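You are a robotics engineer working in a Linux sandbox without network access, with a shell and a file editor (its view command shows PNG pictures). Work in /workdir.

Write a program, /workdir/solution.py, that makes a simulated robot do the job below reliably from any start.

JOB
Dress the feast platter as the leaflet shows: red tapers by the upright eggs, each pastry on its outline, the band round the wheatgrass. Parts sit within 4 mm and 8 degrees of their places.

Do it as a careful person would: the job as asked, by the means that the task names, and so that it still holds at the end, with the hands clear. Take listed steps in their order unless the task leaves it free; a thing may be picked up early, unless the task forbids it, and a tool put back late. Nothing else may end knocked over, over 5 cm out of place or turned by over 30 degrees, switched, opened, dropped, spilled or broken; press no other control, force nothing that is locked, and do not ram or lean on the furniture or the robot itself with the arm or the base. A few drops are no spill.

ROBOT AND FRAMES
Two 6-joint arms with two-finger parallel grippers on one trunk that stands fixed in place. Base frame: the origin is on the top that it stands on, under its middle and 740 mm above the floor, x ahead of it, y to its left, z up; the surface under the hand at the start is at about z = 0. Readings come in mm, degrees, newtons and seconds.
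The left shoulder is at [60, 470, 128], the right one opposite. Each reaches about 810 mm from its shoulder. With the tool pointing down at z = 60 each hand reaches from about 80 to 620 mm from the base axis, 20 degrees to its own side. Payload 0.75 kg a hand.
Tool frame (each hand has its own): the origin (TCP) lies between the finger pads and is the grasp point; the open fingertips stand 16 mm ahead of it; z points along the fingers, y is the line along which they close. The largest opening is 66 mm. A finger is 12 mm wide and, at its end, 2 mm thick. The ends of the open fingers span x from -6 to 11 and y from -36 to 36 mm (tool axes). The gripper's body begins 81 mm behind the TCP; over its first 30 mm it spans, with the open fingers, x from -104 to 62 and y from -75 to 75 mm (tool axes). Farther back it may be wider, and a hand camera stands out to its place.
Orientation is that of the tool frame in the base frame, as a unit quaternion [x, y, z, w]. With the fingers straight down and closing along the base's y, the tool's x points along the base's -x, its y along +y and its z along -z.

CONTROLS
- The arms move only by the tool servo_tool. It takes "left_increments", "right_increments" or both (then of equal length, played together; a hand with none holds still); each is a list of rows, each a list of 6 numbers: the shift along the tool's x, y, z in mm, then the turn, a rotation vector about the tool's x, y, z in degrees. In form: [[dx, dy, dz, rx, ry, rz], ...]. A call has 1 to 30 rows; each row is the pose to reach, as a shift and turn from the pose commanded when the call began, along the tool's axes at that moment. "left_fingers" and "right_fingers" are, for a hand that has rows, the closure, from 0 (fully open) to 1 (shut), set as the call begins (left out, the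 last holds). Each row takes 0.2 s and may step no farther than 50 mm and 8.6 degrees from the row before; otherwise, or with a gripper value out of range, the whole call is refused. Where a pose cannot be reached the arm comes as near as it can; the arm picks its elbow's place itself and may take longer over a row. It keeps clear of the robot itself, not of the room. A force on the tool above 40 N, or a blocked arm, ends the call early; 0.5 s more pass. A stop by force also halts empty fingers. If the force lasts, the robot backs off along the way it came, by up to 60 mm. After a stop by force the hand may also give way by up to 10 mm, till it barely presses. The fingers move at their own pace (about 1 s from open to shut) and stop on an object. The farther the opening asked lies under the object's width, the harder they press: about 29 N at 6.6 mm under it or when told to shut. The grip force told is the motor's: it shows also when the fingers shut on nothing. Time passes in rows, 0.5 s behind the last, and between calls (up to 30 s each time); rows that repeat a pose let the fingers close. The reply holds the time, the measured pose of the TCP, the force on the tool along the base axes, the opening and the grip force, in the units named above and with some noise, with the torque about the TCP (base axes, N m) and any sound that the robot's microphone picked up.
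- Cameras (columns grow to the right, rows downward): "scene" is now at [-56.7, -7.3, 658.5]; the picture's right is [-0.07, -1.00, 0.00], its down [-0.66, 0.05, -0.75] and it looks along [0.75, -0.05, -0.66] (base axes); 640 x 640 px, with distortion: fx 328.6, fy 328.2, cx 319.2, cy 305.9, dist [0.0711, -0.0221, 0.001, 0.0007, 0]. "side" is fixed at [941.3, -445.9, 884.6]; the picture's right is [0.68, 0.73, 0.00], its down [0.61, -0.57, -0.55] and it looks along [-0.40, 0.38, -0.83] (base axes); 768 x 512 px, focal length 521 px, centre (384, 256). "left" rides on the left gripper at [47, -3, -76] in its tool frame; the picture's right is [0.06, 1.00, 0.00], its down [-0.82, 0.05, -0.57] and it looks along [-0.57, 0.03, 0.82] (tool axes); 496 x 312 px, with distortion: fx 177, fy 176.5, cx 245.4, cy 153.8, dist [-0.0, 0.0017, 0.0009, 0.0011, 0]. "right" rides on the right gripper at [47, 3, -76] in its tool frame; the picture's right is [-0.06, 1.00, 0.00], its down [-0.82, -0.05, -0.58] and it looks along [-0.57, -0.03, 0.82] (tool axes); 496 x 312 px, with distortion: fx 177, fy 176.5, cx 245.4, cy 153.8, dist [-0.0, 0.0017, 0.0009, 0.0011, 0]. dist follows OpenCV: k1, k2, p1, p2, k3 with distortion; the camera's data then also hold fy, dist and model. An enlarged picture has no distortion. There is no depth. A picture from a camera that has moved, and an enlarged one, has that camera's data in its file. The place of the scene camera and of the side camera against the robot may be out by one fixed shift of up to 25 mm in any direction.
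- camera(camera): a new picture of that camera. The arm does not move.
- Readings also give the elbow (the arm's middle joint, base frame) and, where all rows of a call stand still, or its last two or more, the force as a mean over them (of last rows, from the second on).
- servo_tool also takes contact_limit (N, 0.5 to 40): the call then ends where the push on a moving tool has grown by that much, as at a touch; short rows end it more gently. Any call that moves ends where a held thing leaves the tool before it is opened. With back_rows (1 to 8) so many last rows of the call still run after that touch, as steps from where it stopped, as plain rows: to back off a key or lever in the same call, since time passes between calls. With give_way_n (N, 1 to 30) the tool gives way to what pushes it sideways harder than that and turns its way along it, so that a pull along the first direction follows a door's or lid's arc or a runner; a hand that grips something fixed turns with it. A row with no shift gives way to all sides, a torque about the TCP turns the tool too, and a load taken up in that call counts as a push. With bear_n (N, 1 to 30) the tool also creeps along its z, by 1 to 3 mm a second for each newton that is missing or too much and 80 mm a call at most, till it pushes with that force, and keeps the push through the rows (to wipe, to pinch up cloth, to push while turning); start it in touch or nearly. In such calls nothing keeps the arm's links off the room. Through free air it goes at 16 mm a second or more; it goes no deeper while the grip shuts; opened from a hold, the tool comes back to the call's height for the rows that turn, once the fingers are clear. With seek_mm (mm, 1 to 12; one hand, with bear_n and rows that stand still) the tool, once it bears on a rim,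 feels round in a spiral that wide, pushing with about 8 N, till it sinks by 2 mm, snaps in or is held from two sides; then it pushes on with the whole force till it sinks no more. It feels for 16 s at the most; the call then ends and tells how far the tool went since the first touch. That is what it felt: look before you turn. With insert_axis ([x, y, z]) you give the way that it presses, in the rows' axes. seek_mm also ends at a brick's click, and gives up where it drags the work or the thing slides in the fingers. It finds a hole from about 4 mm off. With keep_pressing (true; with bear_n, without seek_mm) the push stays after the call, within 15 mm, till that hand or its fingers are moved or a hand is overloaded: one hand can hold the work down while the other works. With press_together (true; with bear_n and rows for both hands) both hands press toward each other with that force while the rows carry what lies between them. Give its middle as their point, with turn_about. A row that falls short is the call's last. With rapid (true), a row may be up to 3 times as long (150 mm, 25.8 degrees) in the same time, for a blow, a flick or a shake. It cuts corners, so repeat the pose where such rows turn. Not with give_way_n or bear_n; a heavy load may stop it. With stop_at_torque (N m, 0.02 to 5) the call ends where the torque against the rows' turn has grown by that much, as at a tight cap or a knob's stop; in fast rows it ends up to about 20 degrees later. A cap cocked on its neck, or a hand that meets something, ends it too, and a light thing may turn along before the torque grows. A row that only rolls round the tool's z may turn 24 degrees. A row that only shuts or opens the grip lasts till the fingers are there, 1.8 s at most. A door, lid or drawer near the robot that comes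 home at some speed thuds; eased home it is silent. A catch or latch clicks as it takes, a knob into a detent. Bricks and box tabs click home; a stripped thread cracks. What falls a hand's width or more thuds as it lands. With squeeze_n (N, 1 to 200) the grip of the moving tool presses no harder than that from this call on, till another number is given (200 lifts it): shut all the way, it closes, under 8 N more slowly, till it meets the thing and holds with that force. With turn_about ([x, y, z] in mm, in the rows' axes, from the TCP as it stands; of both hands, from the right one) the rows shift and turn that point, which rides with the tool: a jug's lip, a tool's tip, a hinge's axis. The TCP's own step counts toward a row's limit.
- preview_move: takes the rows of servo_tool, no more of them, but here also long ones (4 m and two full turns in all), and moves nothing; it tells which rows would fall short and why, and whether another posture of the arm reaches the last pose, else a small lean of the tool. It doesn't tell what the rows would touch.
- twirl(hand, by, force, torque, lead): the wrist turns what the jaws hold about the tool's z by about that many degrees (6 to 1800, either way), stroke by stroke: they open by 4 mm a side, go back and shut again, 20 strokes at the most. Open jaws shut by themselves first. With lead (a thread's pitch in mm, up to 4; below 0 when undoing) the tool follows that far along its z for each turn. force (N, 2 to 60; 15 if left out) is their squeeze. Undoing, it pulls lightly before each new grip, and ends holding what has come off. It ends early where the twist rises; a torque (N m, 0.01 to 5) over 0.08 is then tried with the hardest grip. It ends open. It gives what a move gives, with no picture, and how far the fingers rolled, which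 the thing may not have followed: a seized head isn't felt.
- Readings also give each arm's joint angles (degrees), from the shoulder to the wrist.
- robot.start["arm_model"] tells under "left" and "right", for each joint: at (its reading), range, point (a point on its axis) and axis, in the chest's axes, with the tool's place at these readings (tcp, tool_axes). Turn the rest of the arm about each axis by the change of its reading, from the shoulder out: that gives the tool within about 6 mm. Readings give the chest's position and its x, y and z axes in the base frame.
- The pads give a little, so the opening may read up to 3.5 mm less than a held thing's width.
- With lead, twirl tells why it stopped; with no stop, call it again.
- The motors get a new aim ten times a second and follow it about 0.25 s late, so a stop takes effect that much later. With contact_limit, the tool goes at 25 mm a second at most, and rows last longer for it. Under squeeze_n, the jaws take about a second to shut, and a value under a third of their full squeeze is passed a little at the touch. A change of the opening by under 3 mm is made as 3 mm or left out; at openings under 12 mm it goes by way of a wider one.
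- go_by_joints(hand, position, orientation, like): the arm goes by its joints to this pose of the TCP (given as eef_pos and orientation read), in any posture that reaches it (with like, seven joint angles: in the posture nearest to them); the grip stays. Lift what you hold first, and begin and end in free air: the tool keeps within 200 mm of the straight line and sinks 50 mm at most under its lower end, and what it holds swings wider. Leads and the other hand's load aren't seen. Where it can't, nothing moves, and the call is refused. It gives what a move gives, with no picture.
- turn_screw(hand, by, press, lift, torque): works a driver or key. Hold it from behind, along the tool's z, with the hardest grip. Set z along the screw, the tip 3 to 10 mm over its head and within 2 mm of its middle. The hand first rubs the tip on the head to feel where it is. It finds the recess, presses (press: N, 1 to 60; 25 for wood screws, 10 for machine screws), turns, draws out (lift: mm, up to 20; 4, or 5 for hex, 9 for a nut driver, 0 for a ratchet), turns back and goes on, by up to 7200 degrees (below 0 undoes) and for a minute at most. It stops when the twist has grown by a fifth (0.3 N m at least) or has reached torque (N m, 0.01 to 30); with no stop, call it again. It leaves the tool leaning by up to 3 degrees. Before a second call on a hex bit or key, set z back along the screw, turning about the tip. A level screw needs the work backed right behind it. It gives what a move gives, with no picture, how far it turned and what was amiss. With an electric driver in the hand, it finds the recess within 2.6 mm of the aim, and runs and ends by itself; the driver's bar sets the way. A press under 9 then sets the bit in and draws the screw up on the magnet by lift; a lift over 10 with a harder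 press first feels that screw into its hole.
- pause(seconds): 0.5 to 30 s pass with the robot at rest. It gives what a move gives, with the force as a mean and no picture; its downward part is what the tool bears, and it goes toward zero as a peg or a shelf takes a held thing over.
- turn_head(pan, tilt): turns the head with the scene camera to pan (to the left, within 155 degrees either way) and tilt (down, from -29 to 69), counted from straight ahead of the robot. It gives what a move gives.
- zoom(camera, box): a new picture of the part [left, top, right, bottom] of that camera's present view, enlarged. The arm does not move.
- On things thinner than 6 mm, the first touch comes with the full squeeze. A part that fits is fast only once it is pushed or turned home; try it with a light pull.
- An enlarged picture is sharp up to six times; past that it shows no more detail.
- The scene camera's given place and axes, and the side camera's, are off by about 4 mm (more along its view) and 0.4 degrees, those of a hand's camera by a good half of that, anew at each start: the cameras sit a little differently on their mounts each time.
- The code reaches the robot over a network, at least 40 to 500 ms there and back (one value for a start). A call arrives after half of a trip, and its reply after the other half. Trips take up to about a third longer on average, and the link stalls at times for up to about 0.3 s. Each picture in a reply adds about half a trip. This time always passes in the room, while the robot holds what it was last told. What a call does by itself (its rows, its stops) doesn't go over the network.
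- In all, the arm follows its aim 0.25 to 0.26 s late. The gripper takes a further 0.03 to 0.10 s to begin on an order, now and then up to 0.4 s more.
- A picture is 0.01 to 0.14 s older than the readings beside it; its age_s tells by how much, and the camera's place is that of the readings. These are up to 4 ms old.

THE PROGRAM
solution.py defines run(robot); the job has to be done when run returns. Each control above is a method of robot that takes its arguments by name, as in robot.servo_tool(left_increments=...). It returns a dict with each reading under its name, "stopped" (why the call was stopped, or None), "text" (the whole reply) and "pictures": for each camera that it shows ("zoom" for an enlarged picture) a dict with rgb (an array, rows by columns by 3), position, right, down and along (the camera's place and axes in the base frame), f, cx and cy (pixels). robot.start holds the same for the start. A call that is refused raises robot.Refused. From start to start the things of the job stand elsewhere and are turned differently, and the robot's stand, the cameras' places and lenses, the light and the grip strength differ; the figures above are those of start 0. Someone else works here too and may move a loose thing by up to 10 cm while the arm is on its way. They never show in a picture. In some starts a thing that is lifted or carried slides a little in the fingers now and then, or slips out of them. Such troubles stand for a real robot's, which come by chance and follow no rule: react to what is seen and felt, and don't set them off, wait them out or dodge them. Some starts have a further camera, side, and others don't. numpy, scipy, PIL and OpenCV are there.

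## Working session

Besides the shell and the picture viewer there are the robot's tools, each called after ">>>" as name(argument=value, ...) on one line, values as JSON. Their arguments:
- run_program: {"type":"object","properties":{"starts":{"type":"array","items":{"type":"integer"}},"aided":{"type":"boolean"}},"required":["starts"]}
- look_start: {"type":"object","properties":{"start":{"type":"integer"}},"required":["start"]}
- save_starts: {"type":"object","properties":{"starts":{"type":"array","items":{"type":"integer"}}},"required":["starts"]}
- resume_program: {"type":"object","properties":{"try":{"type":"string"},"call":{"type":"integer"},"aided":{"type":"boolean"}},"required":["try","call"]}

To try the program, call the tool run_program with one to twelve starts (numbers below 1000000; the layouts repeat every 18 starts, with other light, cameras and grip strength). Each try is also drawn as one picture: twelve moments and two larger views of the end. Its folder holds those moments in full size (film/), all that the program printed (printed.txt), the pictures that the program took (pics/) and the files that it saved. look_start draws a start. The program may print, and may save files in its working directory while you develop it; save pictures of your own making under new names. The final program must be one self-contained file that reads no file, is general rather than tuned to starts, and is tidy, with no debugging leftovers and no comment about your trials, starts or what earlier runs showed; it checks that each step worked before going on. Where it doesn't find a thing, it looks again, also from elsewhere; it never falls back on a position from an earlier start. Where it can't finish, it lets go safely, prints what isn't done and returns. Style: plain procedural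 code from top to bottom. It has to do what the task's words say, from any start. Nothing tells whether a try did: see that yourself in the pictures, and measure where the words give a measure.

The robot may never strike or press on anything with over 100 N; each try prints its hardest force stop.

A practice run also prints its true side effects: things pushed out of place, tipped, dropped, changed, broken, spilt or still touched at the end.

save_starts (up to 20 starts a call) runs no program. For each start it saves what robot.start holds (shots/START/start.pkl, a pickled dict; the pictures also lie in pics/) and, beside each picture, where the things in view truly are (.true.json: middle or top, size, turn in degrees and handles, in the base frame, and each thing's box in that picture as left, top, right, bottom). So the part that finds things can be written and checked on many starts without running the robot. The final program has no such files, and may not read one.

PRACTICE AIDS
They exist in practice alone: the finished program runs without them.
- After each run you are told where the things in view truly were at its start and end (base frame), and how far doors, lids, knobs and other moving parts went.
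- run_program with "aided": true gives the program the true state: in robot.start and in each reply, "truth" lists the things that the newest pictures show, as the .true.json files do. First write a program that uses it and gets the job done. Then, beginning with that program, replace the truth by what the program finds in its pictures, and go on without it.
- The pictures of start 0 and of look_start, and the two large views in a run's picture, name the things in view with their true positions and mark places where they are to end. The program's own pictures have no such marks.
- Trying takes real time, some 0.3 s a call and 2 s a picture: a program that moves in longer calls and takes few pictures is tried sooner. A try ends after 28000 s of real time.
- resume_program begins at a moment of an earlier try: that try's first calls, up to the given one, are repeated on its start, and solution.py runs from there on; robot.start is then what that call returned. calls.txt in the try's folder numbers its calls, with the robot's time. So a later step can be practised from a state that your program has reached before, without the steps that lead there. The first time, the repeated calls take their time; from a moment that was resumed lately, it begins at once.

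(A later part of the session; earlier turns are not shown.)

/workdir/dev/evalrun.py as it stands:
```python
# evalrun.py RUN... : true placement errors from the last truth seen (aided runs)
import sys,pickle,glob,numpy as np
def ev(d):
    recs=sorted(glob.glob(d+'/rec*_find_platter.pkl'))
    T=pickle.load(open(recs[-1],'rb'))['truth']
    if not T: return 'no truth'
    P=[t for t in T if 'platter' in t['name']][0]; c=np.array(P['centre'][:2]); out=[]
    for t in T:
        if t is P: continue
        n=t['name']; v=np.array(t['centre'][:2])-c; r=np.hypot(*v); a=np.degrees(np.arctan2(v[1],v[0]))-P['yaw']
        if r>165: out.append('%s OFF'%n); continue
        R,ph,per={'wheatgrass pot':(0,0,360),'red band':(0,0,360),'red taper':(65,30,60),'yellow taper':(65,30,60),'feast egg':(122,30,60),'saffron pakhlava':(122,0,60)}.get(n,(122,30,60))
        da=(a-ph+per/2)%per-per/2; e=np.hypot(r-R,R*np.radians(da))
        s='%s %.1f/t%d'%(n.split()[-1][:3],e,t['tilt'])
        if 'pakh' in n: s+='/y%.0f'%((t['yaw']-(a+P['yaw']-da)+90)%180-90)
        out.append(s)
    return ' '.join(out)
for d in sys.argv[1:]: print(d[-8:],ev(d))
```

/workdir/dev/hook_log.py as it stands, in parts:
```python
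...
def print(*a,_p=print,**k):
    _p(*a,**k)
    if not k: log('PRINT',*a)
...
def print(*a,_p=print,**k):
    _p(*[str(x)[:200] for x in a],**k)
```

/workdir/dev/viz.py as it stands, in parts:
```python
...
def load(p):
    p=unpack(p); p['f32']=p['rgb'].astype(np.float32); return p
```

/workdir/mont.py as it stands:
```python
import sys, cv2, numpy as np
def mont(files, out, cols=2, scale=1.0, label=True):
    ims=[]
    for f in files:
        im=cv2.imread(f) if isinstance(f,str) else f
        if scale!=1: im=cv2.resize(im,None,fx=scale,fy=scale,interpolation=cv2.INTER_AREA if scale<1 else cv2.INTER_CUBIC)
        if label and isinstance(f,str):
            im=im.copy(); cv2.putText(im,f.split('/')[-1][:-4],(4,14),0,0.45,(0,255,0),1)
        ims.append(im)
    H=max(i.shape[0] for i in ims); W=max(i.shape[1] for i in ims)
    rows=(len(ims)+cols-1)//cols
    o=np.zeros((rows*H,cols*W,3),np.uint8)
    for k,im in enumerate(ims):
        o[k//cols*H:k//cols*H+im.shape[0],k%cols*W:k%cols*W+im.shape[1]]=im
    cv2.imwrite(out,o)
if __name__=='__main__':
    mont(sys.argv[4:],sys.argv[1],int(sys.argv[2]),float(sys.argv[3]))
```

```bash
cd /workdir && cat > /tmp/g.py <<'E'
import pickle,glob,numpy as np
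seen={}
for d in sorted(glob.glob('runs/0*_start*')):
    s=int(d.split('start')[1]); fs=sorted(glob.glob(d+'/state*.pkl'))
    if not fs: continue
    try: L=pickle.load(open(fs[-1],'rb'))['LENS']
    except Exception as e: continue
    seen[s]={k:200/L[k]['gain'] for k in L}
for s in sorted(seen):
    print(s,' '.join('%s %s %.2f'%(k[0],np.round(c).astype(int),(c[0]-c[2])/(c[0]+c[2]+10)) for k,c in seen[s].items()))
E
python3 /tmp/g.py; python3 dev/evalrun.py runs/025_*
```

```text
0 s [185 172 154] 0.09 l [180 167 148] 0.10 r [188 177 157] 0.09
1 s [206 196 180] 0.07 l [188 188 179] 0.02 r [201 193 177] 0.06
2 s [191 177 155] 0.10 l [177 165 149] 0.08 r [182 176 155] 0.08
3 s [201 193 176] 0.06 l [195 181 164] 0.08 r [197 186 167] 0.08
4 s [188 178 155] 0.09 l [191 179 153] 0.11 r [172 164 144] 0.09
5 s [200 194 182] 0.05 l [190 194 196] -0.02 r [196 192 188] 0.02
6 s [235 224 201] 0.08 l [196 184 167] 0.08 r [188 177 163] 0.07
7 s [158 163 160] -0.00 l [170 168 160] 0.03 r [167 162 153] 0.04
8 s [193 184 168] 0.07 l [176 169 162] 0.04 r [191 181 165] 0.07
9 s [222 210 183] 0.09 l [171 164 142] 0.09 r [188 179 157] 0.09
10 s [196 189 178] 0.05 l [184 173 158] 0.07 r [207 197 179] 0.07
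11 s [178 164 142] 0.11 l [192 174 152] 0.11 r [172 158 138] 0.11
12 s [187 186 178] 0.02 l [203 191 175] 0.07 r [217 209 194] 0.05
13 s [186 180 157] 0.08 l [208 198 173] 0.09 r [174 165 139] 0.11
14 s [206 193 172] 0.09 l [188 184 172] 0.04 r [194 175 155] 0.11
15 s [211 199 171] 0.10 l [218 204 175] 0.11 r [191 177 151] 0.11
16 s [205 194 168] 0.10 l [174 166 145] 0.09 r [188 175 153] 0.10
17 s [226 196 171] 0.14 l [195 187 177] 0.05 r [218 212 199] 0.05
28 s [185 177 167] 0.05 l [168 160 151] 0.05 r [193 178 165] 0.08
31 s [170 161 145] 0.08 l [188 181 165] 0.06 r [206 190 168] 0.10
33 s [203 190 169] 0.09 l [210 204 184] 0.06 r [173 166 150] 0.07
46 s [191 187 173] 0.05 l [184 174 158] 0.07 r [201 187 164] 0.10
64 s [184 171 155] 0.08 l [181 169 155] 0.07 r [176 171 159] 0.05
82 s [182 164 139] 0.13 l [183 168 154] 0.08 r [201 188 164] 0.10
100 s [199 183 165] 0.09 l [193 179 161] 0.09 r [180 173 160] 0.06
118 s [186 177 163] 0.07 l [211 194 171] 0.10 r [174 160 144] 0.09
136 s [186 171 153] 0.10 l [183 171 151] 0.09 r [192 173 149] 0.12
154 s [198 185 164] 0.09 l [221 209 191] 0.07 r [189 179 163] 0.07
172 s [192 192 182] 0.03 l [217 210 191] 0.06 r [244 235 218] 0.05
190 s [189 199 202] -0.03 l [239 228 222] 0.04 r [207 200 193] 0.03
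208 s [181 181 177] 0.01 l [168 165 160] 0.02 r [166 166 160] 0.02
226 s [180 173 149] 0.09 l [163 153 130] 0.11 r [208 195 171] 0.10
360 s [200 193 180] 0.05 l [180 174 166] 0.04 r [191 175 153] 0.11
361 s [193 180 154] 0.11 l [176 157 136] 0.13 r [193 175 150] 0.12
363 s [191 178 158] 0.09 l [178 170 153] 0.07 r [183 173 154] 0.08
367 s [217 210 197] 0.05 l [210 206 191] 0.04 r [202 192 175] 0.07
369 s [195 176 157] 0.11 l [194 183 166] 0.07 r [163 161 149] 0.04
370 s [198 184 163] 0.09 l [171 167 151] 0.06 r [191 180 163] 0.08
371 s [176 168 152] 0.07 l [187 179 164] 0.07 r [170 164 146] 0.07
373 s [217 208 192] 0.06 l [241 229 220] 0.04 r [217 205 188] 0.07
374 s [204 187 165] 0.10 l [207 194 176] 0.08 r [202 194 175] 0.07
375 s [168 164 157] 0.03 l [169 166 166] 0.01 r [154 150 145] 0.03
376 s [225 213 192] 0.08 l [201 188 169] 0.08 r [206 188 163] 0.11
377 s [206 193 167] 0.10 l [200 200 200] 0.00 r [200 200 200] 0.00
start360 pot 0.0/t0 ban 1.4/t0 tap 1.0/t0 tap 0.7/t0 tap 1.0/t0 tap 0.7/t0 tap 1.0/t0 tap 1.0/t0 egg 0.4/t2 egg 0.5/t3 egg 0.5/t1 pak 0.5/t0/y1 pak 1.3/t0/y2 pak 1.2/t0/y0 pak 0.9/t0/y-1
start361 pot 0.0/t0 ban 1.0/t0 tap 0.7/t0 tap 1.0/t0 tap 1.0/t0 tap 1.0/t0 tap 1.6/t0 tap 1.0/t0 egg 0.9/t0 egg 0.8/t0 egg 0.6/t0 pak 0.8/t0/y2 pak 0.6/t0/y1 pak 1.4/t0/y1 pak 2.4/t0/y0
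start363 pot 1.0/t0 ban 1.4/t0 tap 1.0/t0 tap 1.1/t0 tap 0.7/t0 tap 1.7/t0 tap 0.5/t0 tap 0.7/t0 egg 0.9/t3 egg 0.4/t1 egg 0.8/t2 pak 0.5/t0/y-1 pak 1.6/t0/y2 pak 2.2/t0/y0 pak 1.6/t0/y-1
start367 pot 1.0/t0 ban 1.0/t0 tap 1.4/t0 tap 1.4/t0 tap 0.6/t0 tap 1.0/t0 tap 1.4/t0 tap 0.6/t0 egg 1.0/t0 egg 1.1/t0 egg 0.7/t2 pak 1.0/t0/y0 pak 0.3/t0/y-1 pak 1.0/t0/y0 pak 1.1/t0/y1
start369 pot 0.0/t0 ban 1.0/t0 tap 1.0/t0 tap 0.6/t0 tap 1.3/t0 tap 0.5/t0 tap 1.5/t0 tap 0.3/t0 egg 0.3/t0 egg 0.8/t2 egg 0.6/t0 pak 0.8/t0/y0 pak 1.1/t0/y0 pak 1.7/t0/y0 pak 1.5/t0/y-1
start370 pot 1.0/t0 ban 0.0/t0 tap 0.9/t0 tap 1.0/t0 tap 1.3/t0 tap 1.3/t0 tap 1.8/t0 tap 1.5/t0 egg 0.3/t0 egg 1.3/t0 egg 1.3/t1 pak 2.2/t0/y0 pak 1.2/t0/y-1 pak 1.0/t0/y0 pak 3.0/t0/y-1
start371 pot 0.0/t0 ban 0.0/t0 tap 1.0/t0 tap 1.4/t0 tap 0.6/t0 tap 1.4/t0 tap 1.4/t0 tap 0.6/t0 egg 1.1/t0 egg 1.0/t1 egg 1.2/t2 pak 1.1/t0/y0 pak 0.3/t0/y-1 pak 0.3/t0/y-1 pak 1.1/t0/y-1
start373 pot 1.0/t0 ban 1.4/t0 tap 0.7/t0 tap 1.0/t0 tap 2.4/t0 tap 1.5/t0 tap 1.0/t0 tap 1.0/t0 egg 0.5/t0 egg 1.6/t0 egg 1.6/t1 pak 2.4/t0/y0 pak 1.9/t0/y0 pak 2.6/t0/y0 pak 1.7/t0/y0
start374 pot 1.0/t0 ban 1.0/t0 tap 0.6/t0 tap 0.7/t0 tap 1.0/t0 tap 0.5/t0 tap 1.6/t0 tap 1.0/t0 egg 0.6/t2 egg 0.8/t2 egg 0.6/t0 pak 2.3/t0/y-1 pak 1.9/t0/y0 pak 0.8/t0/y0 pak 0.8/t0/y1
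start375 pot 0.0/t0 ban 1.0/t0 tap 1.0/t0 tap 1.6/t0 tap 1.0/t0 tap 1.0/t0 tap 1.0/t0 tap 0.7/t0 egg 0.3/t0 egg 0.6/t1 egg 0.6/t2 pak 2.8/t0/y0 pak 1.4/t0/y0 pak 0.8/t0/y1 pak 0.6/t0/y1
start376 pot 1.0/t0 ban 1.0/t0 tap 1.5/t0 tap 1.2/t0 tap 1.0/t0 tap 0.3/t0 tap 0.5/t0 tap 1.5/t0 egg 0.6/t0 egg 1.0/t4 egg 0.8/t3 pak 1.7/t0/y0 pak 1.5/t0/y0 pak 1.6/t0/y0 pak 2.4/t0/y1
start377 wheatgrass pot OFF red band OFF red taper OFF red taper OFF red taper OFF yellow taper OFF yellow taper OFF yellow taper OFF feast egg OFF feast egg OFF feast egg OFF saffron pakhlava OFF saffron pakhlava OFF saffron pakhlava OFF saffron pakhlava OFF
```

```bash
cd /workdir && cat src/p3c_world.py
```

```text
# ---------------------------------------------------------------- keeping track of the table

STRIPS = (-570, -430, -290, -150, -10, 110, 230, 360, 480)
FLAT = np.cos(np.radians(5))
# For a thing in a fitting: how high it sits, the height on it at which it is held, and its play there.
SEATS = {("egg", "cup"): (3.3, 25, 4), ("egg", "ring"): (2, 25, 0.6), ("band", "pot"): (36, 0, 2.5),
         ("pot", "collar"): (0, 3, 0.5), ("red taper", "socket"): (0, 7, 0.4), ("yellow taper", "socket"): (0, 7, 0.4)}
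LIKENESS = {"pot": 0.27, "red taper": 0.5, "yellow taper": 0.47, "band": 0.36, "egg": 0.5, "pakhlava": 0.45,
            "shekerbura": 0.42, "platter": 0.4, **dict.fromkeys(FALLEN, 0.57), "upturned shekerbura": 0.62}


def ground(points, margin=0.0):
    """Height of the table, board or platter under the points."""
    height = np.where(norm(points[..., :2] - WORLD["platter"][:2, 3], axis=-1) < 163 + margin, FLOOR, 0.0)
    for board in WORLD["boards"]:
        inside = np.all(np.abs((points - board[:3, 3]) @ board[:3, :2]) < BOARD_HALF + margin, -1)
        height = np.where(inside, BOARD_TOP, height)
    return height


def on_platter(pose, platter=None):
    return norm(pose[:2, 3] - (WORLD["platter"] if platter is None else platter)[:2, 3]) < 160


def scenery(*but):
    """All that stands on the table, but for the given things and those in a hand."""
    platter = WORLD["platter"]
    fittings = ([dict(kind="platter", pose=platter), dict(kind="collar", pose=platter)]
                + [dict(kind="ring", pose=platter @ turn("z", a) @ shift(122)) for a in (60, 180, 300)]
                + [dict(kind="socket", pose=platter @ turn("z", a) @ shift(65)) for a in range(0, 360, 60)])
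    but += tuple(ARM[hand]["held"] for hand in HANDS)
    return [thing for thing in WORLD["fixed"] + fittings + WORLD["things"] if not any(thing is one for one in but)]


def obstacles(*but):
    return np.vstack([placed_balls(thing["kind"], thing["pose"]) for thing in scenery(*but)])


def seat(kind, pose):
    """Where the thing sits in a fitting: its point that is held there, where that belongs, and the play."""
    for other in scenery() if kind == "egg" or pose[2, 2] > 0.9 else ():
        if (kind, other["kind"]) in SEATS:
            height, held_at, play = SEATS[kind, other["kind"]]
            place = apply(other["pose"], [0, 0, height + held_at])
            if norm((apply(pose, [0, 0, held_at]) - place)[:2]) < (8 if kind == "pot" else 13):
                return [0, 0, held_at], place, play
    return None


def sunk_in(kind, pose, others):
    """How deep a thing at this pose would lie in each of the balls."""
    mine = placed_balls(kind, pose)
    return np.max(mine[:, 3:] + others[:, 3] - norm(mine[:, None, :3] - others[:, :3], axis=-1), 0)


def downhill(kind, pose):
    """The way that a pastry slopes off a board's edge or off another thing, or nothing where it lies flat."""
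    if kind not in PASTRIES:
        return None
    ring, place = circle(38, 0, 36), pose[:3, 3]
    heights = ground(ring + place)
    if np.ptp(heights) > 5:
        return heading(-heights @ ring)
    props = near(obstacles(*[thing for thing in WORLD["things"] if norm(thing["pose"][:3, 3] - place) < 20]),
                 place[None], 40)
    props = props[sunk_in(kind, shift(*place[:2], heights.max()) @ turn("z", heading(pose[:3, 0])), props) > 4]
    return heading(place - props[:, :3].mean(0)) if len(props) else None


def resting(kind, pose):
    if downhill(kind, pose) is not None:
        level = min(ground(pose[:3, 3] + circle(38, 0, 36)), key=lambda height: abs(height - pose[2, 3]))
        return shift(*pose[:2, 3], level) @ turn("z", heading(pose[:3, 0])) if pose[2, 2] > FLAT else pose
    fitting = seat(kind, pose)
    return shift(z=fitting[1][2] - apply(pose, fitting[0])[2] if fitting else -height_over_ground(kind, pose)) @ pose


def along_ray(view, kind, pose, rise):
    """The pose that lies so much higher and looks the same from this camera."""
    ray = middle_of(kind, pose) - view["pose"][:3, 3]
    return frame(ray * rise / min(ray[2], -1)) @ pose


def set_down(view, kind, pose):
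    for _ in range(2):
        pose = along_ray(view, kind, pose, resting(kind, pose)[2, 3] - pose[2, 3])
    return resting(kind, pose)


def flat_sight(view, kind, guesses, span, others=(), parts=None):
    return sight(view, kind, guesses, span, lambda pose: belief(kind, pose, [9, 9, 0.01, 0.01, 0.01, 4]), others, parts)


def find_furniture(robot):
    """Find the leaflet's stand and both boards, and with them the holders, cups, tea things and the table's edge."""
    found = []
    for kind, x, y, yaws in (("leaflet", 290, 0, range(-30, 31, 2)), ("board", 490, 290, range(-10, 11)),
                             ("board", 490, -350, range(-10, 11))):
        for span in (110, 220):
            view = look(robot, "scene", around((x - 100 * (kind == "leaflet"), y), 150 + span))
            seen = flat_sight(view, kind, [shift(x, y) @ turn("z", yaw) for yaw in yaws], span, found[:1])
            if seen["agreement"] > 0.25:
                break
        else:
            raise Trouble(f"the {kind} was not found")
        found.append(seen)
    leaflet, left, right = (seen["pose"] for seen in found)
    WORLD["boards"] = [left, right]
    WORLD.setdefault("edge", min(left[0, 3], right[0, 3]) + 230)
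    WORLD["fixed"] = ([dict(kind="leaflet", pose=leaflet), WORLD.setdefault("tea", dict(kind="tea things", pose=left))]
                      + [dict(kind="cup", pose=right @ shift(100, y, BOARD_TOP)) for y in (-78, 0, 78)]
                      + [dict(kind="holder", pose=right @ shift(x, y - 1, BOARD_TOP))
                         for x in (-114, -61) for y in (-75, 0, 75)])


def leanings(view, kind, pose):
    """The pose, or for a pastry by a board's edge or on another thing the ways that it may lie there."""
    way, found = downhill(kind, pose), []
    if way is None:
        return [pose]
    level = frame(pose[:3, 3]) @ turn("z", heading(pose[:3, 0]))
    heights, skew = ground(pose[:3, 3] + circle(38, 0, 36)), wrap(way - heading(WORLD["boards"][0][:3, 0]), 90)
    if np.ptp(heights) > 5:
        slopes = itertools.product((way - skew, way)[:1 + (abs(skew) > 12)], (9, 18, 27), [0])
        slopes = [(0, 0, BOARD_TOP), (0, 0, 0), *slopes]
    else:
        lowest = float(ground(pose[:3, 3] + apply(turn("z", way), [20, 0, 0])))
        slopes = [(0, 0, lowest), *itertools.product((way - 25, way + 25), (14, 27, 40), [lowest])]
    for way, tilt, lowest in slopes:
        lean = spun(kind, level, [tilt], turn("z", way)[:3, :3], "y")[0]
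        lean = along_ray(view, kind, lean, lowest - apply(lean, KINDS[kind]["body"])[:, 2].min())
        if (ground(lean[:3, 3], 3 if lowest > FLOOR else -5) > FLOOR) == (lowest > FLOOR):
            found.append(lean)
    return found or [pose]


def resting_belief(kind, pose):
    """What is expected of a thing that rests somewhere about this pose."""
    if downhill(kind, pose) is not None:
        return belief(kind, pose, [8, 8, 0.4, 1.5, 1.5, 15] if pose[2, 2] > FLAT else [8, 8, 1.5, 4, 4, 15])
    if seat(kind, pose):
        (point, place, play), rough = seat(kind, pose), belief(kind, pose, [8, 8, 8, 4, 4, 15])
        return lambda trial: np.r_[rough(trial), (apply(trial, point) - place) / [play, play, 0.7]]
    tilt = 1.0 if pose[2, 2] > 0.999 and not on_platter(pose) else 4.0
    return belief(kind, pose, [8, 8, 8, tilt, tilt, 15], grounded=True)


def resting_sight(view, kind, guesses, span, others):
    return sight(view, kind, [set_down(view, kind, guess) for guess in guesses], span,
                 lambda pose: resting_belief(kind, set_down(view, kind, pose)), others)


def convincing(seen, share=1.0, visible=0.25):
    return seen["agreement"] > share * LIKENESS[seen["kind"]] and seen["visible"] > visible and seen["colouring"] > 0.5


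def spun(kind, pose, angles, axes=np.eye(3), axis="z"):
    """The pose turned about its middle by each of the angles."""
    pivot = frame(middle_of(kind, pose), axes)
    return [pivot @ turn(axis, angle) @ inv(pivot) @ pose for angle in angles]


def attitudes(kind, fallen):
    """The ways a thing may rest."""
    if kind in PASTRIES:
        return [turn("z", yaw) for yaw in range(0, 180 if kind == "pakhlava" else 360, 15)]
    lying = [turn("z", yaw) @ turn("y", {"egg": 101, "pot": 97}.get(kind, 90))
             for yaw in range(0, 360, 10 if "taper" in kind else 20)]
    return [np.eye(4)] + lying * (fallen or kind == "egg")


def askew(pose, tilt):
    """The ways that an egg may lie in a cup or ring at this tilt."""
    upright = frame(middle_of("egg", pose) - KINDS["egg"]["middle"])
    return [spun("egg", upright, [tilt], turn("z", yaw)[:3, :3], "y")[0] for yaw in range(0, 360, 30)]


def missing(kind):
    return KINDS[sort_of(kind)]["count"] - sum(sort_of(thing["kind"]) == sort_of(kind) for thing in WORLD["things"])


def overlaps(kind, pose, limit):
    """Whether a thing at this pose would lie inside one that is known."""
    return any(sunk_in(kind, pose, placed_balls(other["kind"], other["pose"])).max() > limit
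               for other in WORLD["things"]
               if norm(other["pose"][:3, 3] - pose[:3, 3]) < 130 and {kind, other["kind"]} != {"pot", "band"})


def framed(view, kind, pose):
    return not hidden(view, apply(pose, KINDS[kind]["body"]), []).any()


def admit(seen):
    """Add a sighting to the things known, unless it is weak, lies where nothing can or has proved false before."""
    kind, pose = seen["kind"], seen["pose"]
    false = any(kind == its and norm(middle_of(kind, pose) - place) < 9 for its, place in WORLD["mirages"])
    share = 1.1 if kind == "shekerbura" else 1.0 if on_platter(pose) or "upturned" in kind else 0.82
    weak = not convincing(seen, share + 0.3 * ramp(seen["visible"], 0.6, 0.25))
    beyond = middle_of(kind, pose)[0] > WORLD["edge"] + 15 or abs(pose[1, 3]) > 620
    if not missing(kind) or weak or false or beyond or overlaps(kind, pose, 5.5):
        return False
    WORLD["things"].append(seen)
    return True


def rough_poses(view, kind, centres, fallen):
    """Where near the centres the picture roughly resembles a thing of this kind; best first."""
    tint = KINDS[kind]["parts"][0]["tint"]
    level = [shift(z=7 - apply(pose, KINDS[kind]["body"])[:, 2].min()) @ pose for pose in attitudes(kind, fallen)]
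    poses = [frame([*centre, 0] - middle_of(kind, pose) * [1, 1, 0]) @ pose for centre in centres for pose in level]
    rough = candidates(view, [piece for piece in KINDS[kind]["parts"] if piece["normals"] is None], poses, 65, 1.5,
                       [thing for thing in WORLD["things"] if KINDS[thing["kind"]]["parts"][0]["tint"] is tint])
    return [pose for pose in rough[:400] if framed(view, kind, pose)]


def merit(seen):
    """Ranks rival sightings of one thing."""
    return seen["agreement"] - LIKENESS[seen["kind"]] + 0.12 * seen["pose"][2, 2] + 0.2 * (seen["colouring"] > 0.5)


def search(view, kind, centres, fallen):
    """Add the things of this kind that show near the centres and are not known yet."""
    forms = [kind] + [form for form in FALLEN if fallen and WORLD["doubt"] >= 1 and sort_of(form) == kind]
    for form in forms:
        rough, failures = rough_poses(view, form, centres, fallen) if missing(kind) else [], 0
        while rough and missing(kind) and failures < (4 if form == kind else 2):
            alike = [norm(middle_of(form, pose) - middle_of(form, rough[0])) < 14 for pose in rough]
            here, rough = list(itertools.compress(rough, alike)), [pose for pose, same in zip(rough, alike) if not same]
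            if overlaps(form, here[0], 8 if len(forms) == 1 else 16):
                continue
            if kind in PASTRIES:
                tries = [(its, spun(its, lean, range(0, 180 if its == "pakhlava" else 360, 6), lean[:3, :3]), 13)
                         for its in forms for lean in leanings(view, its, here[0])]
            else:
                tries = [(kind, spun(kind, pose, (0, -7, 7)), 5) for upright in (True, False)
                         for pose in [pose for pose in here if (pose[2, 2] > 0.7) == upright][:2]]
            sightings = [resting_sight(view, *trial, scenery()) for trial in tries]
            failures += not admit(max(sightings, key=merit))


def forget(thing):
    WORLD["things"] = [other for other in WORLD["things"] if other is not thing]


def distrust(thing):
    """Forget the thing, and do not take what shows there for it again."""
    forget(thing)
    WORLD["mirages"].append((thing["kind"], middle_of(thing["kind"], thing["pose"])))
    raise Trouble(f"the {thing['kind']} is not as it seemed")


def recheck(view):
    """Confirm, follow or forget each known thing that the picture should show.

    What was once seen to sit in its fitting on the platter stays there as long as its colours show.
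    """
    for thing in [thing for thing in scenery() if sort_of(thing["kind"]) in LOOSE]:
        kind, pose, others = thing["kind"], thing["pose"], scenery(thing)
        bodies = blockers(view, kind, pose, others)
        edges = framed(view, kind, pose) and all_edges(view, pose, KINDS[kind]["parts"], 1.2, bodies)
        if not edges or edges["clear"].mean() < 0.3:
            continue
        borne, thing["view"] = agreement(edges, pose), view
        shows = on_platter(pose) and colouring(view, kind, pose, others) > 0.5
        if borne < 1.3 * LIKENESS[kind] and not (shows and thing.get("seated")):
            seen = resting_sight(view, kind, spun(kind, pose, (0, -6, 6)), 8, others)
            if convincing(seen, 0.9) and seen["agreement"] > borne + 0.12:
                thing.update(seen)
            elif borne < 0.55 * LIKENESS[kind] and edges["clear"].mean() > 0.45 and not (shows and in_place(thing)):
                forget(thing)
        thing["seated"] = kind not in PASTRIES and in_place(thing)


def move_platter(pose):
    for thing in scenery():
        if sort_of(thing["kind"]) in LOOSE and on_platter(thing["pose"]):
            thing["pose"] = pose @ inv(WORLD["platter"]) @ thing["pose"]
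    WORLD["platter"] = pose


def find_platter(robot, wide=True):
    """Follow the platter, with what lies on it; returns the picture, or nothing where it is not found nearby."""
    for span, yaws in ((10, (0, -3, 3)), (140, range(-56, 57, 4)))[:1 + wide]:
        for _ in range(2):
            before = WORLD["platter"]
            view = look(robot, "scene", around(before[:3, 3], 165 + span, 0, 60))
            others = [thing for thing in scenery() if thing["kind"] != "platter"]
            seen = flat_sight(view, "platter", spun("platter", before, yaws), span, others)
            if seen["agreement"] < LIKENESS["platter"] * (0.6 if span > 10 else 1):
                break
            move_platter(shift(*seen["pose"][:2, 3], FLOOR) @ turn("z", heading(seen["pose"][:3, 0])))
            if span == 10:
                return view
            span, yaws = 10, (0, -3, 3)
    if wide:
        raise Trouble("the platter was not found")
    return None


def survey(robot, everywhere=False):
    """Check the platter and the side of the table that is worked from next; look all over for whatever is missing."""
    views, boards = {}, WORLD["edge"] - 222

    def strip(x, y):
        if (x, y) not in views:
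            views[x, y] = look(robot, "scene", box([x - 200, x + 200], [y - 105, y + 105], [0, 100]))
            recheck(views[x, y])
        return views[x, y]

    view = find_platter(robot)
    recheck(view)
    for kind, slot in open_slots(filter(missing, LOOSE)):
        seen = resting_sight(view, kind, [WORLD["platter"] @ slot], 0, scenery())
        if not admit(seen) and kind == "egg" and seen["colouring"] > 0.9 and seen["visible"] > 0.2:
            admit(dict(seen, agreement=1, visible=1, pose=askew(WORLD["platter"] @ slot, 12)[0]))
    for thing in WORLD["things"]:
        if not on_platter(thing["pose"]) and (everywhere or sort_of(thing["kind"]) in next_step()):
            x = boards + (35 if thing["pose"][0, 3] > boards - 135 else -130)
            strip(x, min(STRIPS, key=lambda y: abs(y - thing["pose"][1, 3]) - 60 * ((x, y) in views)))
    for (x, fallen), kind in itertools.product(((35, False), (-130, False), (35, True), (-130, True)), LOOSE):
        home = 300 if KINDS[kind]["hand"] == "left" else -350
        for y in sorted(STRIPS, key=lambda y: abs(y - home)):
            if missing(kind) and abs(y - home) < 500 and (everywhere or kind in next_step() or x > 0 and not fallen):
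                search(strip(boards + x, y), kind, box(boards + x + np.array([-150, -40, 70, 170]), [y - 40, y + 40],
                                                       [0])[:, :2], fallen)


def look_around(robot, kind):
    """Search from above with the hands' cameras for what the scene camera does not show."""
    home = 300 if KINDS[kind]["hand"] == "left" else -350
    for y, x in itertools.product(sorted(range(-460, 430, 220), key=lambda y: abs(y - home))[:4], (120, -100)):
        hand, spot = HANDS[y < 0], np.array([WORLD["home"][0, 3] + x, y, 0])
        outward = unit((spot - SHOULDER[hand]) * [1, 1, 0])
        above = within_reach(hand, pointing_down(spot - 130 * outward + [0, 0, 210], heading(outward)))
        if missing(kind) and travel(robot, hand, above, must=False):
            search(look(robot, hand, around(spot, 150)), kind, box(*(spot[:2, None] + [-55, 55]), [0])[:, :2], True)
            travel(robot, hand, PARK[hand])


def inspect(robot, hand, thing):
    """Refine a resting thing's pose with the hand's camera; trouble where it is not there."""
    kind, pose, others = thing["kind"], thing["pose"], scenery(thing)
    view = look(robot, hand, around(middle_of(kind, pose), KINDS[kind]["radius"] + 8, 0, 2 * middle_of(kind, pose)[2]))
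    yaws = [0, -18, 18] if kind in PASTRIES and pose[2, 2] < FLAT else [0]
    yaws += [yaw + 180 for yaw in yaws if kind in PASTRIES[1:]]
    families = [spun(kind, lean, (0, -6, 6))
                for way in spun(kind, pose, yaws) for lean in leanings(thing["view"], kind, way)]
    if kind == "egg":
        ways = [set_down(thing["view"], kind, frame(middle_of(kind, pose) - middle_of(kind, way)) @ way)
                for way in attitudes(kind, True)]
        families += [ways[:1], ways[1:]]
        families += [askew(pose, tilt) for tilt in range(25, 180, 25) if seat(kind, pose) and pose[2, 2] < FLAT]
    best = (-np.inf, None, None)
    for guesses in families:
        close = resting_sight(view, kind, guesses, 9, others)
        far = resting_sight(thing["view"], kind, [close["pose"]], 9, others)
        apart = norm(middle_of(kind, close["pose"]) - middle_of(kind, far["pose"]))
        score = close["agreement"] + far["agreement"] - apart / 12
        if convincing(close, 0.85) and apart < 7 and score > best[0]:
            best = (score, close, far)
    if best[1] is None:
        distrust(thing)
    thing["pose"] = merged(kind, [seen for seen in best[1:] if convincing(seen, 0.85)],
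                           resting_belief(kind, resting(kind, best[1]["pose"])), hand)


def merged(kind, sightings, surprise, trusted):
    """One pose from the sightings of a hand's camera and of the scene camera, true to the trusted one."""
    slack = [0.25 if seen["view"]["camera"] == trusted else 0.8 for seen in sightings]
    pose = sightings[0]["pose"]
    for reach in (12, 4, 2):
        pose = adjust(kind, pose, [seen["edges"] for seen in sightings], surprise, reach, slack)
    return pose


FIRM, SLACK = [1, 0.7, 1, 1, 1.2, 1.5], [3, 1, 3, 2, 6, 3]


def sight_held(view, kind, poses, span, doubt, hold):
    return sight(view, kind, poses, span, lambda rough: belief(kind, rough, doubt, hold[:3, :3]), scenery())


def support(sightings):
    """The share of all visible outline that the pictures bear out."""
    return np.average([seen["agreement"] for seen in sightings], weights=[seen["visible"] + 0.01 for seen in sightings])


def has_slid(robot, hand, measure):
    """Look whether the held thing has moved in the fingers and, if asked, measure how it sits there."""
    thing, hold = ARM[hand]["held"], tool(hand)
    kind, pose, pivot = thing["kind"], hold @ thing["in_hand"], hold @ frame(PAD)
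    span = middle_of(kind, pose) + (KINDS[kind]["radius"] + 6) * box(*[(-0.8, 0.8)] * 3)
    views = [look(robot, camera, span) for camera in (("scene",) if kind == "pot" else (hand, "scene")[:1 + measure])]
    sightings, slid = [sight_held(view, kind, [pose], 0, FIRM, hold) for view in views], False
    if support(sightings) < 1.3 * LIKENESS[kind] and sightings[0]["visible"] > 0.3:
        guesses = [pivot @ turn("y", angle) @ inv(pivot) @ pose for angle in sorted(range(-42, 43, 6), key=abs)]
        guesses += spun(kind, pose, range(-48, 49, 6), pose[:3, :3]) if kind in PASTRIES else []
        fits = [sight_held(views[0], kind, *trial, SLACK, hold) for trial in ((guesses[:3], 5), (guesses, 16))]
        first = max(fits, key=lambda seen: seen["agreement"] * min(seen["visible"], sightings[0]["visible"]))
        again = [first] + [sight_held(view, kind, [first["pose"]], 5, SLACK, hold) for view in views[1:]]
        if convincing(first, 0.85) and support(again) > support(sightings) + (0.12 if measure else 0.28):
            sightings, slid = again, True
    sightings = [seen for seen in sightings if convincing(seen, 0.7, 0.15)]
    if sightings and (measure or slid):
        pose = merged(kind, sightings, belief(kind, pose, SLACK if slid else FIRM, hold[:3, :3]), "scene")
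    thing["pose"], thing["in_hand"] = pose, inv(hold) @ pose
    return slid
```

```bash
cd /workdir; python3 mont.py /tmp/m.png 2 0.8 runs/025_start377/pics/000_{left,right}.png runs/025_start369/pics/000_{left,right}.png; grep -n "not as it seemed" runs/025_*/log.txt
```

```text
runs/025_start360/log.txt:47: 112/ 57  205s PRINT Trouble: the red taper is not as it seemed
runs/025_start360/log.txt:71: 152/ 76  267s PRINT Trouble: the yellow taper is not as it seemed
runs/025_start363/log.txt:92: 192/ 81  347s PRINT Trouble: the red taper is not as it seemed
runs/025_start363/log.txt:309: 536/212 1000s PRINT Trouble: the pakhlava is not as it seemed
runs/025_start369/log.txt:9:  66/ 39  141s PRINT Trouble: the pot is not as it seemed
runs/025_start369/log.txt:14:  91/ 58  172s PRINT Trouble: the pot is not as it seemed
runs/025_start369/log.txt:19: 116/ 77  205s PRINT Trouble: the pot is not as it seemed
runs/025_start369/log.txt:24: 141/ 96  243s PRINT Trouble: the pot is not as it seemed
runs/025_start369/log.txt:31: 169/116  295s PRINT Trouble: the pot is not as it seemed
runs/025_start370/log.txt:9:  68/ 41  130s PRINT Trouble: the pot is not as it seemed
runs/025_start375/log.txt:385: 642/251 1074s PRINT Trouble: the shekerbura is not as it seemed
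```

View /tmp/m.png

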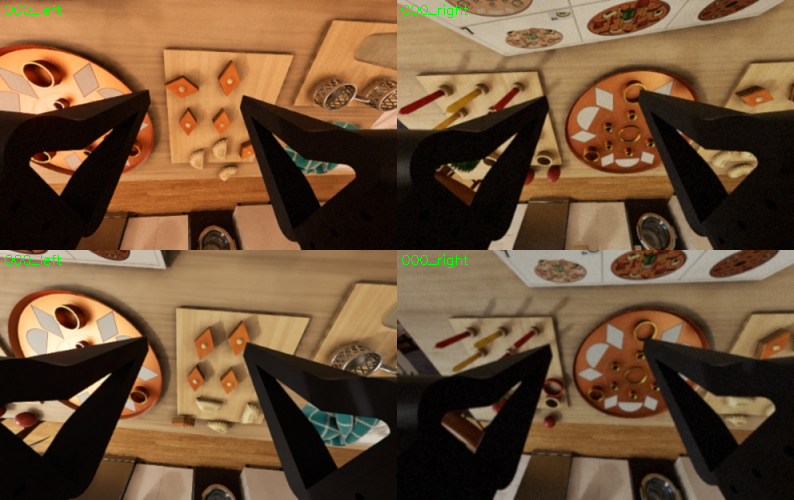

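```bash
cd /workdir; cat src/p3b_fit.py; sed -n 1,140p src/p3a_models.py
```

```text
# ---------------------------------------------------------------- fitting outlines

STEP = np.array([0.2, 0.3, 0.3, 0.2, 0, -0.2, -0.3, -0.3, -0.2])


def outline(view, pose, piece, count):
    """Points round a part's outline in the picture, with their pixels and outward normals."""
    points = apply(pose, piece["points"])
    pixels = project(view, points)
    if piece["normals"] is not None:
        ahead = np.cross(piece["facing"], piece["normals"]) @ pose[:3, :3].T
        return points, pixels, unit((project(view, points + 0.2 * ahead) - pixels)[:, ::-1] * [-1, 1])
    order = cv2.convexHull(pixels.astype(np.float32), returnPoints=False)[:, 0]
    order = np.r_[order, order[0]]
    sides = np.diff(pixels[order], axis=0)
    arc = np.r_[0, np.cumsum(norm(sides, axis=1) + 1e-6)]
    along = (np.arange(count) + 0.5) / count * arc[-1]
    k = np.searchsorted(arc, along) - 1
    share = ((along - arc[k]) / (arc[k + 1] - arc[k]))[:, None]
    rim = points[order[k]] * (1 - share) + points[order[k + 1]] * share
    return rim, project(view, rim), unit(sides[k, ::-1] * [1, -1])


def middle_of(kind, pose):
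    return apply(pose, KINDS[kind]["middle"])


def sort_of(kind):
    """What a thing is, whichever way up it lies."""
    return KINDS[kind].get("sort", kind)


def look_alike(kind, other):
    """Whether the other thing makes this one's outline hard to tell, even from behind it."""
    theirs, mine = KINDS[other]["parts"], KINDS[kind]["parts"]
    return kind in LOOSE and (theirs[0]["tint"] is mine[0]["tint"] if theirs else other in ("socket", "ring"))


def blockers(view, kind, pose, others, alike=True):
    """Faces of the bodies that may hide a thing from the camera, with or without those that look like it."""
    eye, found = view["pose"][:3, 3], list(view["arms"])
    ray = middle_of(kind, pose) - eye
    for other in others:
        its_pose, towards = other["pose"], middle_of(other["kind"], other["pose"]) - eye
        scale = min(1, 0.6 * norm(ray) / norm(towards)) if alike and look_alike(kind, other["kind"]) else 1
        nearest = ray * np.clip(scale * towards @ ray / (ray @ ray), 0, 1)
        if norm(scale * towards - nearest) < KINDS[kind]["radius"] + KINDS[other["kind"]]["radius"]:
            its_pose = frame(eye, scale * np.eye(3)) @ frame(-eye) @ its_pose
            found += [planes @ inv(its_pose) for planes in KINDS[other["kind"]]["hulls"]]
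    return found


def behind(eye, points, bodies):
    """Which points lie behind one of the convex bodies, seen from the eye."""
    covered = np.zeros(len(points), bool)
    for planes in bodies:
        start, end = planes[:, :3] @ eye + planes[:, 3], points @ planes[:, :3].T + planes[:, 3]
        crossing = start / np.where(np.abs(start - end) < 1e-9, 1e-9, start - end)
        enter = np.where(start > 0, np.where(end > 0, 1.0, crossing), 0).max(1)
        covered |= enter < np.where((start <= 0) & (end > 0), crossing, 1).min(1)
    return covered


def hidden(view, points, bodies):
    pixels = project(view, points)
    outside = np.any((pixels < 3) | (pixels > np.array(view["image"].shape[1::-1]) - 3), 1)
    return outside | behind(view["pose"][:3, 3], points, bodies)


def find_edges(view, pose, piece, reach, bodies):
    """Look across a part's outline, within reach mm, for the place where its tint falls off."""
    rim, pixels, normals = outline(view, pose, piece, piece["count"])
    scale, reach = view["f"] / norm(rim.mean(0) - view["pose"][:3, 3]), min(reach, 2 * piece["depth"] ** 1.6)
    width = max(0.9 / scale, 0.4 + 0.12 * reach)
    offsets = np.arange(-reach - 1.7 * width, reach + 1.8 * width, width / 3) * scale
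    lines = pixels[:, None] + normals[:, None] * offsets[:, None]
    colours = sum(sample(view["image"], lines + k * normals[:, None, ::-1] * [1, -1]) for k in (-1.2, 0, 1.2)) / 3
    values = piece["tint"](np.nan_to_num(colours)) + 0 * colours[..., 0]
    steps, contrast = (np.nan_to_num(sliding_window_view(row, 9, 1) @ STEP) for row in (values, colours))
    steps *= ramp(norm(contrast, axis=-1), 4, 14)
    nearness = 1 / (1 + 0.5 * (offsets[4:-4] / (reach * scale)) ** 2)
    found, strength, _ = peak_offset(steps * nearness, offsets[4:-4])
    shown = piece["normals"] is None or unit(view["pose"][:3, 3] - rim) @ pose[:3, :3] @ piece["facing"] > 0.15
    clear = ~hidden(view, rim, bodies) & shown
    return dict(points=apply(inv(pose), rim), pixels=pixels + normals * found[:, None], normals=normals, clear=clear,
                strength=clear * ramp(strength, 0.1, 0.45), scale=np.full(len(rim), scale))


def all_edges(view, pose, parts, reach, bodies):
    edges = [find_edges(view, pose, piece, reach, bodies) for piece in parts]
    return dict({key: np.concatenate([edge[key] for edge in edges]) for key in edges[0]},
                view={key: view[key] for key in ("camera", "pose", "f", "centre")})


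def edge_errors(edges, pose):
    """How far, in mm, the outline at this pose lies from the edges found."""
    return np.sum((project(edges["view"], apply(pose, edges["points"])) - edges["pixels"]) * edges["normals"],
                  1) / edges["scale"]


def agreement(edges, pose):
    """The share of the visible outline that the picture bears out."""
    return np.sum(edges["strength"] * ramp(np.abs(edge_errors(edges, pose)), 1.2, 0.15)) / max(edges["clear"].sum(), 1)


def colouring(view, kind, pose, others):
    """How far the picture shows the thing's colours inside its outline."""
    shares, bodies = [], blockers(view, kind, pose, others, False)
    for points, tint in KINDS[kind]["skin"]:
        points = apply(pose, points)
        points = points[~hidden(view, points, bodies)]
        shares += [np.mean(tint(sample(view["image"], project(view, points))))] if len(points) > 2 else []
    return min(shares, default=1.0)


def height_over_ground(kind, pose):
    points = apply(pose, KINDS[kind]["body"])
    return np.min(points[:, 2] - ground(points))


def belief(kind, guess, doubt, axes=np.eye(3), grounded=False):
    """What is expected of a pose before looking: a function that gives its surprise."""
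    def surprise(pose):
        tilt = (pose[:3, :3] @ guess[:3, :3].T)[[2, 0, 1, 1, 2, 0], [1, 2, 0, 2, 0, 1]]
        change = np.r_[(middle_of(kind, pose) - middle_of(kind, guess)) @ axes, 28.65 * (tilt[:3] - tilt[3:]) @ axes]
        return np.r_[change / doubt, [height_over_ground(kind, pose) / 0.4] if grounded else []]
    return surprise


def adjust(kind, pose, sightings, surprise, reach, slack=(0.01,)):
    """The pose that best meets the edges of one or more pictures.

    Each picture may be shifted by its slack, and may show the thing a little stouter or thinner.
    """
    drift, centre = np.zeros((len(sightings), 4)), frame(KINDS[kind]["middle"])
    spread = np.c_[slack, slack, slack, np.full(len(slack), 0.4)]
    weight = np.concatenate([edges["strength"] / (0.3 + 1.2 / edges["scale"]) ** 2 for edges in sightings])
    for _ in range(2 * len(sightings)):
        def misfit(change):
            trial, drifts = pose @ centre @ from_row(change[:6]) @ inv(centre), drift + change[6:].reshape(-1, 4)
            errors = [edge_errors(edges, frame(off[:3]) @ trial) + off[3] for edges, off in zip(sightings, drifts)]
            return np.concatenate(errors + [surprise(trial), (drifts / spread).ravel()])
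        error, slope = jacobian(misfit, 6 + drift.size)
        trust = np.r_[weight / (1 + (2.5 * error[:len(weight)] / reach) ** 2) ** 2, np.ones(len(error) - len(weight))]
        change = -np.linalg.solve(slope.T @ (slope * trust[:, None]), slope.T @ (trust * error))
        pose, drift = pose @ centre @ from_row(change[:6]) @ inv(centre), drift + change[6:].reshape(-1, 4)
    return pose


def straightened(view, points, grain, border):
    """The picture round the points at grain mm a pixel; the scene camera's as if it looked straight down."""
    pose = frame(view["pose"][:3, 3]) @ turn("x", 180) if view["camera"] == "scene" else view["pose"]
    small = dict(pose=pose, f=np.median(apply(inv(pose), points)[:, 2]) / grain, centre=np.zeros(2))
    pixels = np.clip(project(small, points), -2 * small["f"], 2 * small["f"])
    small["centre"] = border - pixels.min(0)
    grid = np.stack(np.meshgrid(*[np.arange(int(size) + 2 * border) + 0.5 for size in np.ptp(pixels, axis=0)]), -1)
    blur = 0.4 * grain * view["f"] / norm(points.mean(0) - pose[:3, 3])
    return dict(small, image=sample(cv2.GaussianBlur(view["image"], (0, 0), blur),
                                    project(view, pose[:3, 3] + 100 * rays(small, grid))))


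def candidates(view, parts, poses, span, grain, taken=()):
    """Shift each rough pose about by span mm to where the picture resembles the thing; best first."""
    spots, half = np.array([apply(pose, parts[0]["points"].mean(0)) for pose in poses]), int(span / grain)
    small = straightened(view, np.vstack([apply(pose, piece["points"]) for pose in poses for piece in parts]),
                         grain, half + 12)
    image = small["image"]
    free = np.ones(image.shape[:2], np.float32)
    for other in taken:
        for piece in KINDS[other["kind"]]["parts"]:
            if piece["normals"] is None and piece["tint"] is not not_red:
                cv2.fillConvexPoly(free, np.int32(outline(small, other["pose"], piece, 32)[1]), np.nan)
    windows = [sliding_window_view(np.pad(piece["tint"](np.nan_to_num(image)) * free + 0 * image[..., 0], half,
                                          constant_values=np.nan), (2 * half + 1,) * 2) for piece in parts]
    found = []
    for pose, spot in zip(poses, spots):
        score, count = 0, 0
        for piece, window in zip(parts, windows):
            _, pixels, normals = outline(small, pose, piece, piece["count"] // 2)
            inner, outer = (np.clip(np.int32(pixels + way * piece["depth"] / grain * normals), 0,
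                                    np.array(image.shape[1::-1]) - 1).T for way in (-1, 1))
            steps = np.clip(window[inner[1], inner[0]] - window[outer[1], outer[0]], -0.5, 0.5)
            score, count = score + np.nansum(steps, 0), count + len(pixels)
        for row, column in np.argwhere((score == cv2.dilate(score, np.ones((9, 9)))) & (score > 0.06 * count)):
            there = at_height(small, project(small, spot) + [column - half, row - half], spot[2])
            found.append((score[row, column] / count, frame(there - spot) @ pose))
    return [pose for _, pose in sorted(found, key=lambda item: -item[0])]


def sight(view, kind, guesses, span, expect, others, parts=None):
    """Fit a thing to one picture from the best of some guesses; expect gives the belief that goes with a guess."""
    parts = parts or KINDS[kind]["parts"]
    bodies = blockers(view, kind, guesses[0], others)
    rough = span and candidates(view, parts, guesses, span, min(piece["depth"] for piece in parts) / 1.6)
    best = dict(kind=kind, agreement=0.0, view=view)
    for pose in (rough or guesses[:1])[:3]:
        surprise = expect(pose)
        for reach in (4, 2.5, 1.5, 1.2):
            edges = all_edges(view, pose, parts, reach, bodies)
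            pose = adjust(kind, pose, [edges], surprise, reach)
        if agreement(edges, pose) >= best["agreement"]:
            best.update(pose=pose, agreement=agreement(edges, pose), edges=edges, visible=edges["clear"].mean(),
                        colouring=colouring(view, kind, pose, others))
        if best["agreement"] > 0.8:
            break
    return best


# ---------------------------------------------------------------- what the things look like

def saturation(colours):
    return (colours[..., 0] - colours[..., 2]) / (colours[..., 0] + 12)


def hue(colours):
    """Nought on red and grey, one on yellow."""
    red, green, blue = np.moveaxis(colours, -1, 0)
    return (green - blue) / np.maximum(red - blue, 0.14 * red + 8)


def ramp(values, low, high):
    return np.clip((values - low) / (high - low), 0, 1)


def redness(colours):
    return ramp((colours[..., 0] - 2.6 * colours[..., 1] + 1.6 * colours[..., 2]) / (colours[..., 0] + 20), 0.05, 0.4)


def not_red(colours):
    return 1 - redness(colours)


def yellowness(colours):
    return ramp(saturation(colours), 0.48, 0.72) * ramp(hue(colours), 0.5, 0.62) * ramp(hue(colours), 1.15, 0.95)


def greenness(colours):
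    return ramp((colours[..., 1] - np.maximum(colours[..., 0], colours[..., 2])) / (colours[..., 1] + 8), -0.05, 0.15)


def leafiness(colours):
    """High on grass, half as high on the soil under it."""
    return 0.6 * greenness(colours) + 0.6 * ramp(colours[..., 2], 110, 35)


def whiteness(colours):
    return 1.5 * ramp(np.abs(saturation(colours)), 0.45, 0.08) * ramp(colours[..., 0], 40, 80)


def bakedness(colours):
    return ramp(saturation(colours), 0.42, 0.66) * ramp(hue(colours), 0.1, 0.22) * ramp(hue(colours), 0.72, 0.62)


def glaze(colours):
    orange = ramp(hue(colours), 0.66, 0.56) * ramp(hue(colours), 0.2, 0.3)
    return orange * ramp(colours[..., 0] - colours[..., 2], 50, 140)


def paleness(colours):
    return ramp(saturation(colours), 0.68, 0.42) * ramp(colours[..., 0], 40, 80)


def creaminess(colours):
    return 8 * np.clip(hue(colours), 0.45, 0.8) * (colours[..., 0] > colours[..., 1])


def doughiness(colours):
    return ramp(hue(colours), 0.38, 0.58)


def darkness(colours):
    return -2.5 * np.log(np.maximum(colours[..., 2], 0) + 10)


def lightness(colours):
    return -darkness(colours)


def copper(colours):
    return ramp(saturation(colours), 0.42, 0.62)


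def lathe(profile, count=32):
    return np.vstack([circle(radius, height, count) for radius, height in profile])


def box(xs, ys, zs):
    return np.array(list(itertools.product(xs, ys, zs)), float)


def beads(centres, radius):
    return np.c_[centres, np.full(len(centres), float(radius))]


def part(points, tint, count=None, depth=2.5, normals=None, facing=(0, 0, 1)):
    """A convex body, or with normals a flat mark, whose tint is stronger inside its outline than outside."""
    return dict(points=points, tint=tint, count=count or len(points), depth=depth, normals=normals, facing=facing)


def model(parts, cover, solid=None, skin=(), **facts):
    """Parts are what is seen of a thing, cover is the balls that others keep clear of, solid what hides others.

    Skin lists points inside the thing with the tint that shows there.
    """
    solid = [parts[0]["points"]] if solid is None else solid
    body = np.vstack(solid)
    ways = np.vstack([unit(lathe([(1, -1), (1, 0), (1, 1)], 12)), [[0, 0, -1], [0, 0, 1]]])
    return dict(parts=parts, balls=np.vstack(cover), body=body, middle=(body.min(0) + body.max(0)) / 2,
                radius=norm(np.ptp(body, axis=0)) / 2, hulls=[np.c_[ways, -(ways @ p.T).max(1)] for p in solid],
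                skin=skin, **facts)


def herringbone():
    points, normals = [], []
    for row, slope, count in ((-6, 1, 8), (0, -1, 8), (6, 1, 6)):
        along, across = unit(np.array([[5, 4 * slope, 0], [-4 * slope, 5, 0]]))
        for y, step, side in itertools.product(np.arange(count) * 4 - 2 * count + 2, (-1.7, 1.7), (-1, 1)):
            points.append([row + 0.6, y, 21.4 - 0.03 * row] + step * along + 0.7 * side * across)
            normals.append(side * across)
    return part(np.array(points), darkness, depth=0.65, normals=np.array(normals))


def layers(attitude):
    """The edges of a pakhlava's dark layers, on the sides that this attitude turns up."""
    edges, parts = list(itertools.product(range(-15, 16, 6), enumerate((3.6, 6.5, 9, 11.6, 13.9, 16.6, 19.2)))), []
    normals = np.array([attitude[:3, 2] * (k % 2 * 2 - 1) for _, (k, _) in edges])
    for middle, facing in zip(*edge_points(PRISM[:4], 38)):
        points = [middle + np.cross([0, 0, step], facing) + [0, 0, z] for step, (_, z) in edges]
        if apply(attitude, facing)[2] > 0:
            parts.append(part(apply(attitude, points), darkness, None, 1.1, normals, apply(attitude, facing)))
    return parts


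def fallen_model(sort, attitude, parts, skin, width, tumbles):
    """A pastry that rests on another side than its base, with the turns about x after which it falls upright."""
    body = apply(attitude, KINDS[sort]["body"])
    origin = np.r_[(body.min(0) + body.max(0))[:2] / 2, body[:, 2].min()]
    return model([dict(piece, points=piece["points"] - origin) for piece in parts],
                 [placed_balls(sort, frame(-origin) @ attitude)], [body - origin],
                 [(points - origin, tint) for points, tint in skin],
                 sort=sort, hand="left", width=width, tumbles=tumbles)


def tipped_pakhlava(attitude):
    layered = apply(attitude, np.vstack([PRISM[:4] + [0, 0, 3.6], PRISM[4:]]))
    parts = [part(layered, bakedness, 32), part(apply(attitude, PRISM), creaminess, 32), *layers(attitude)]
```

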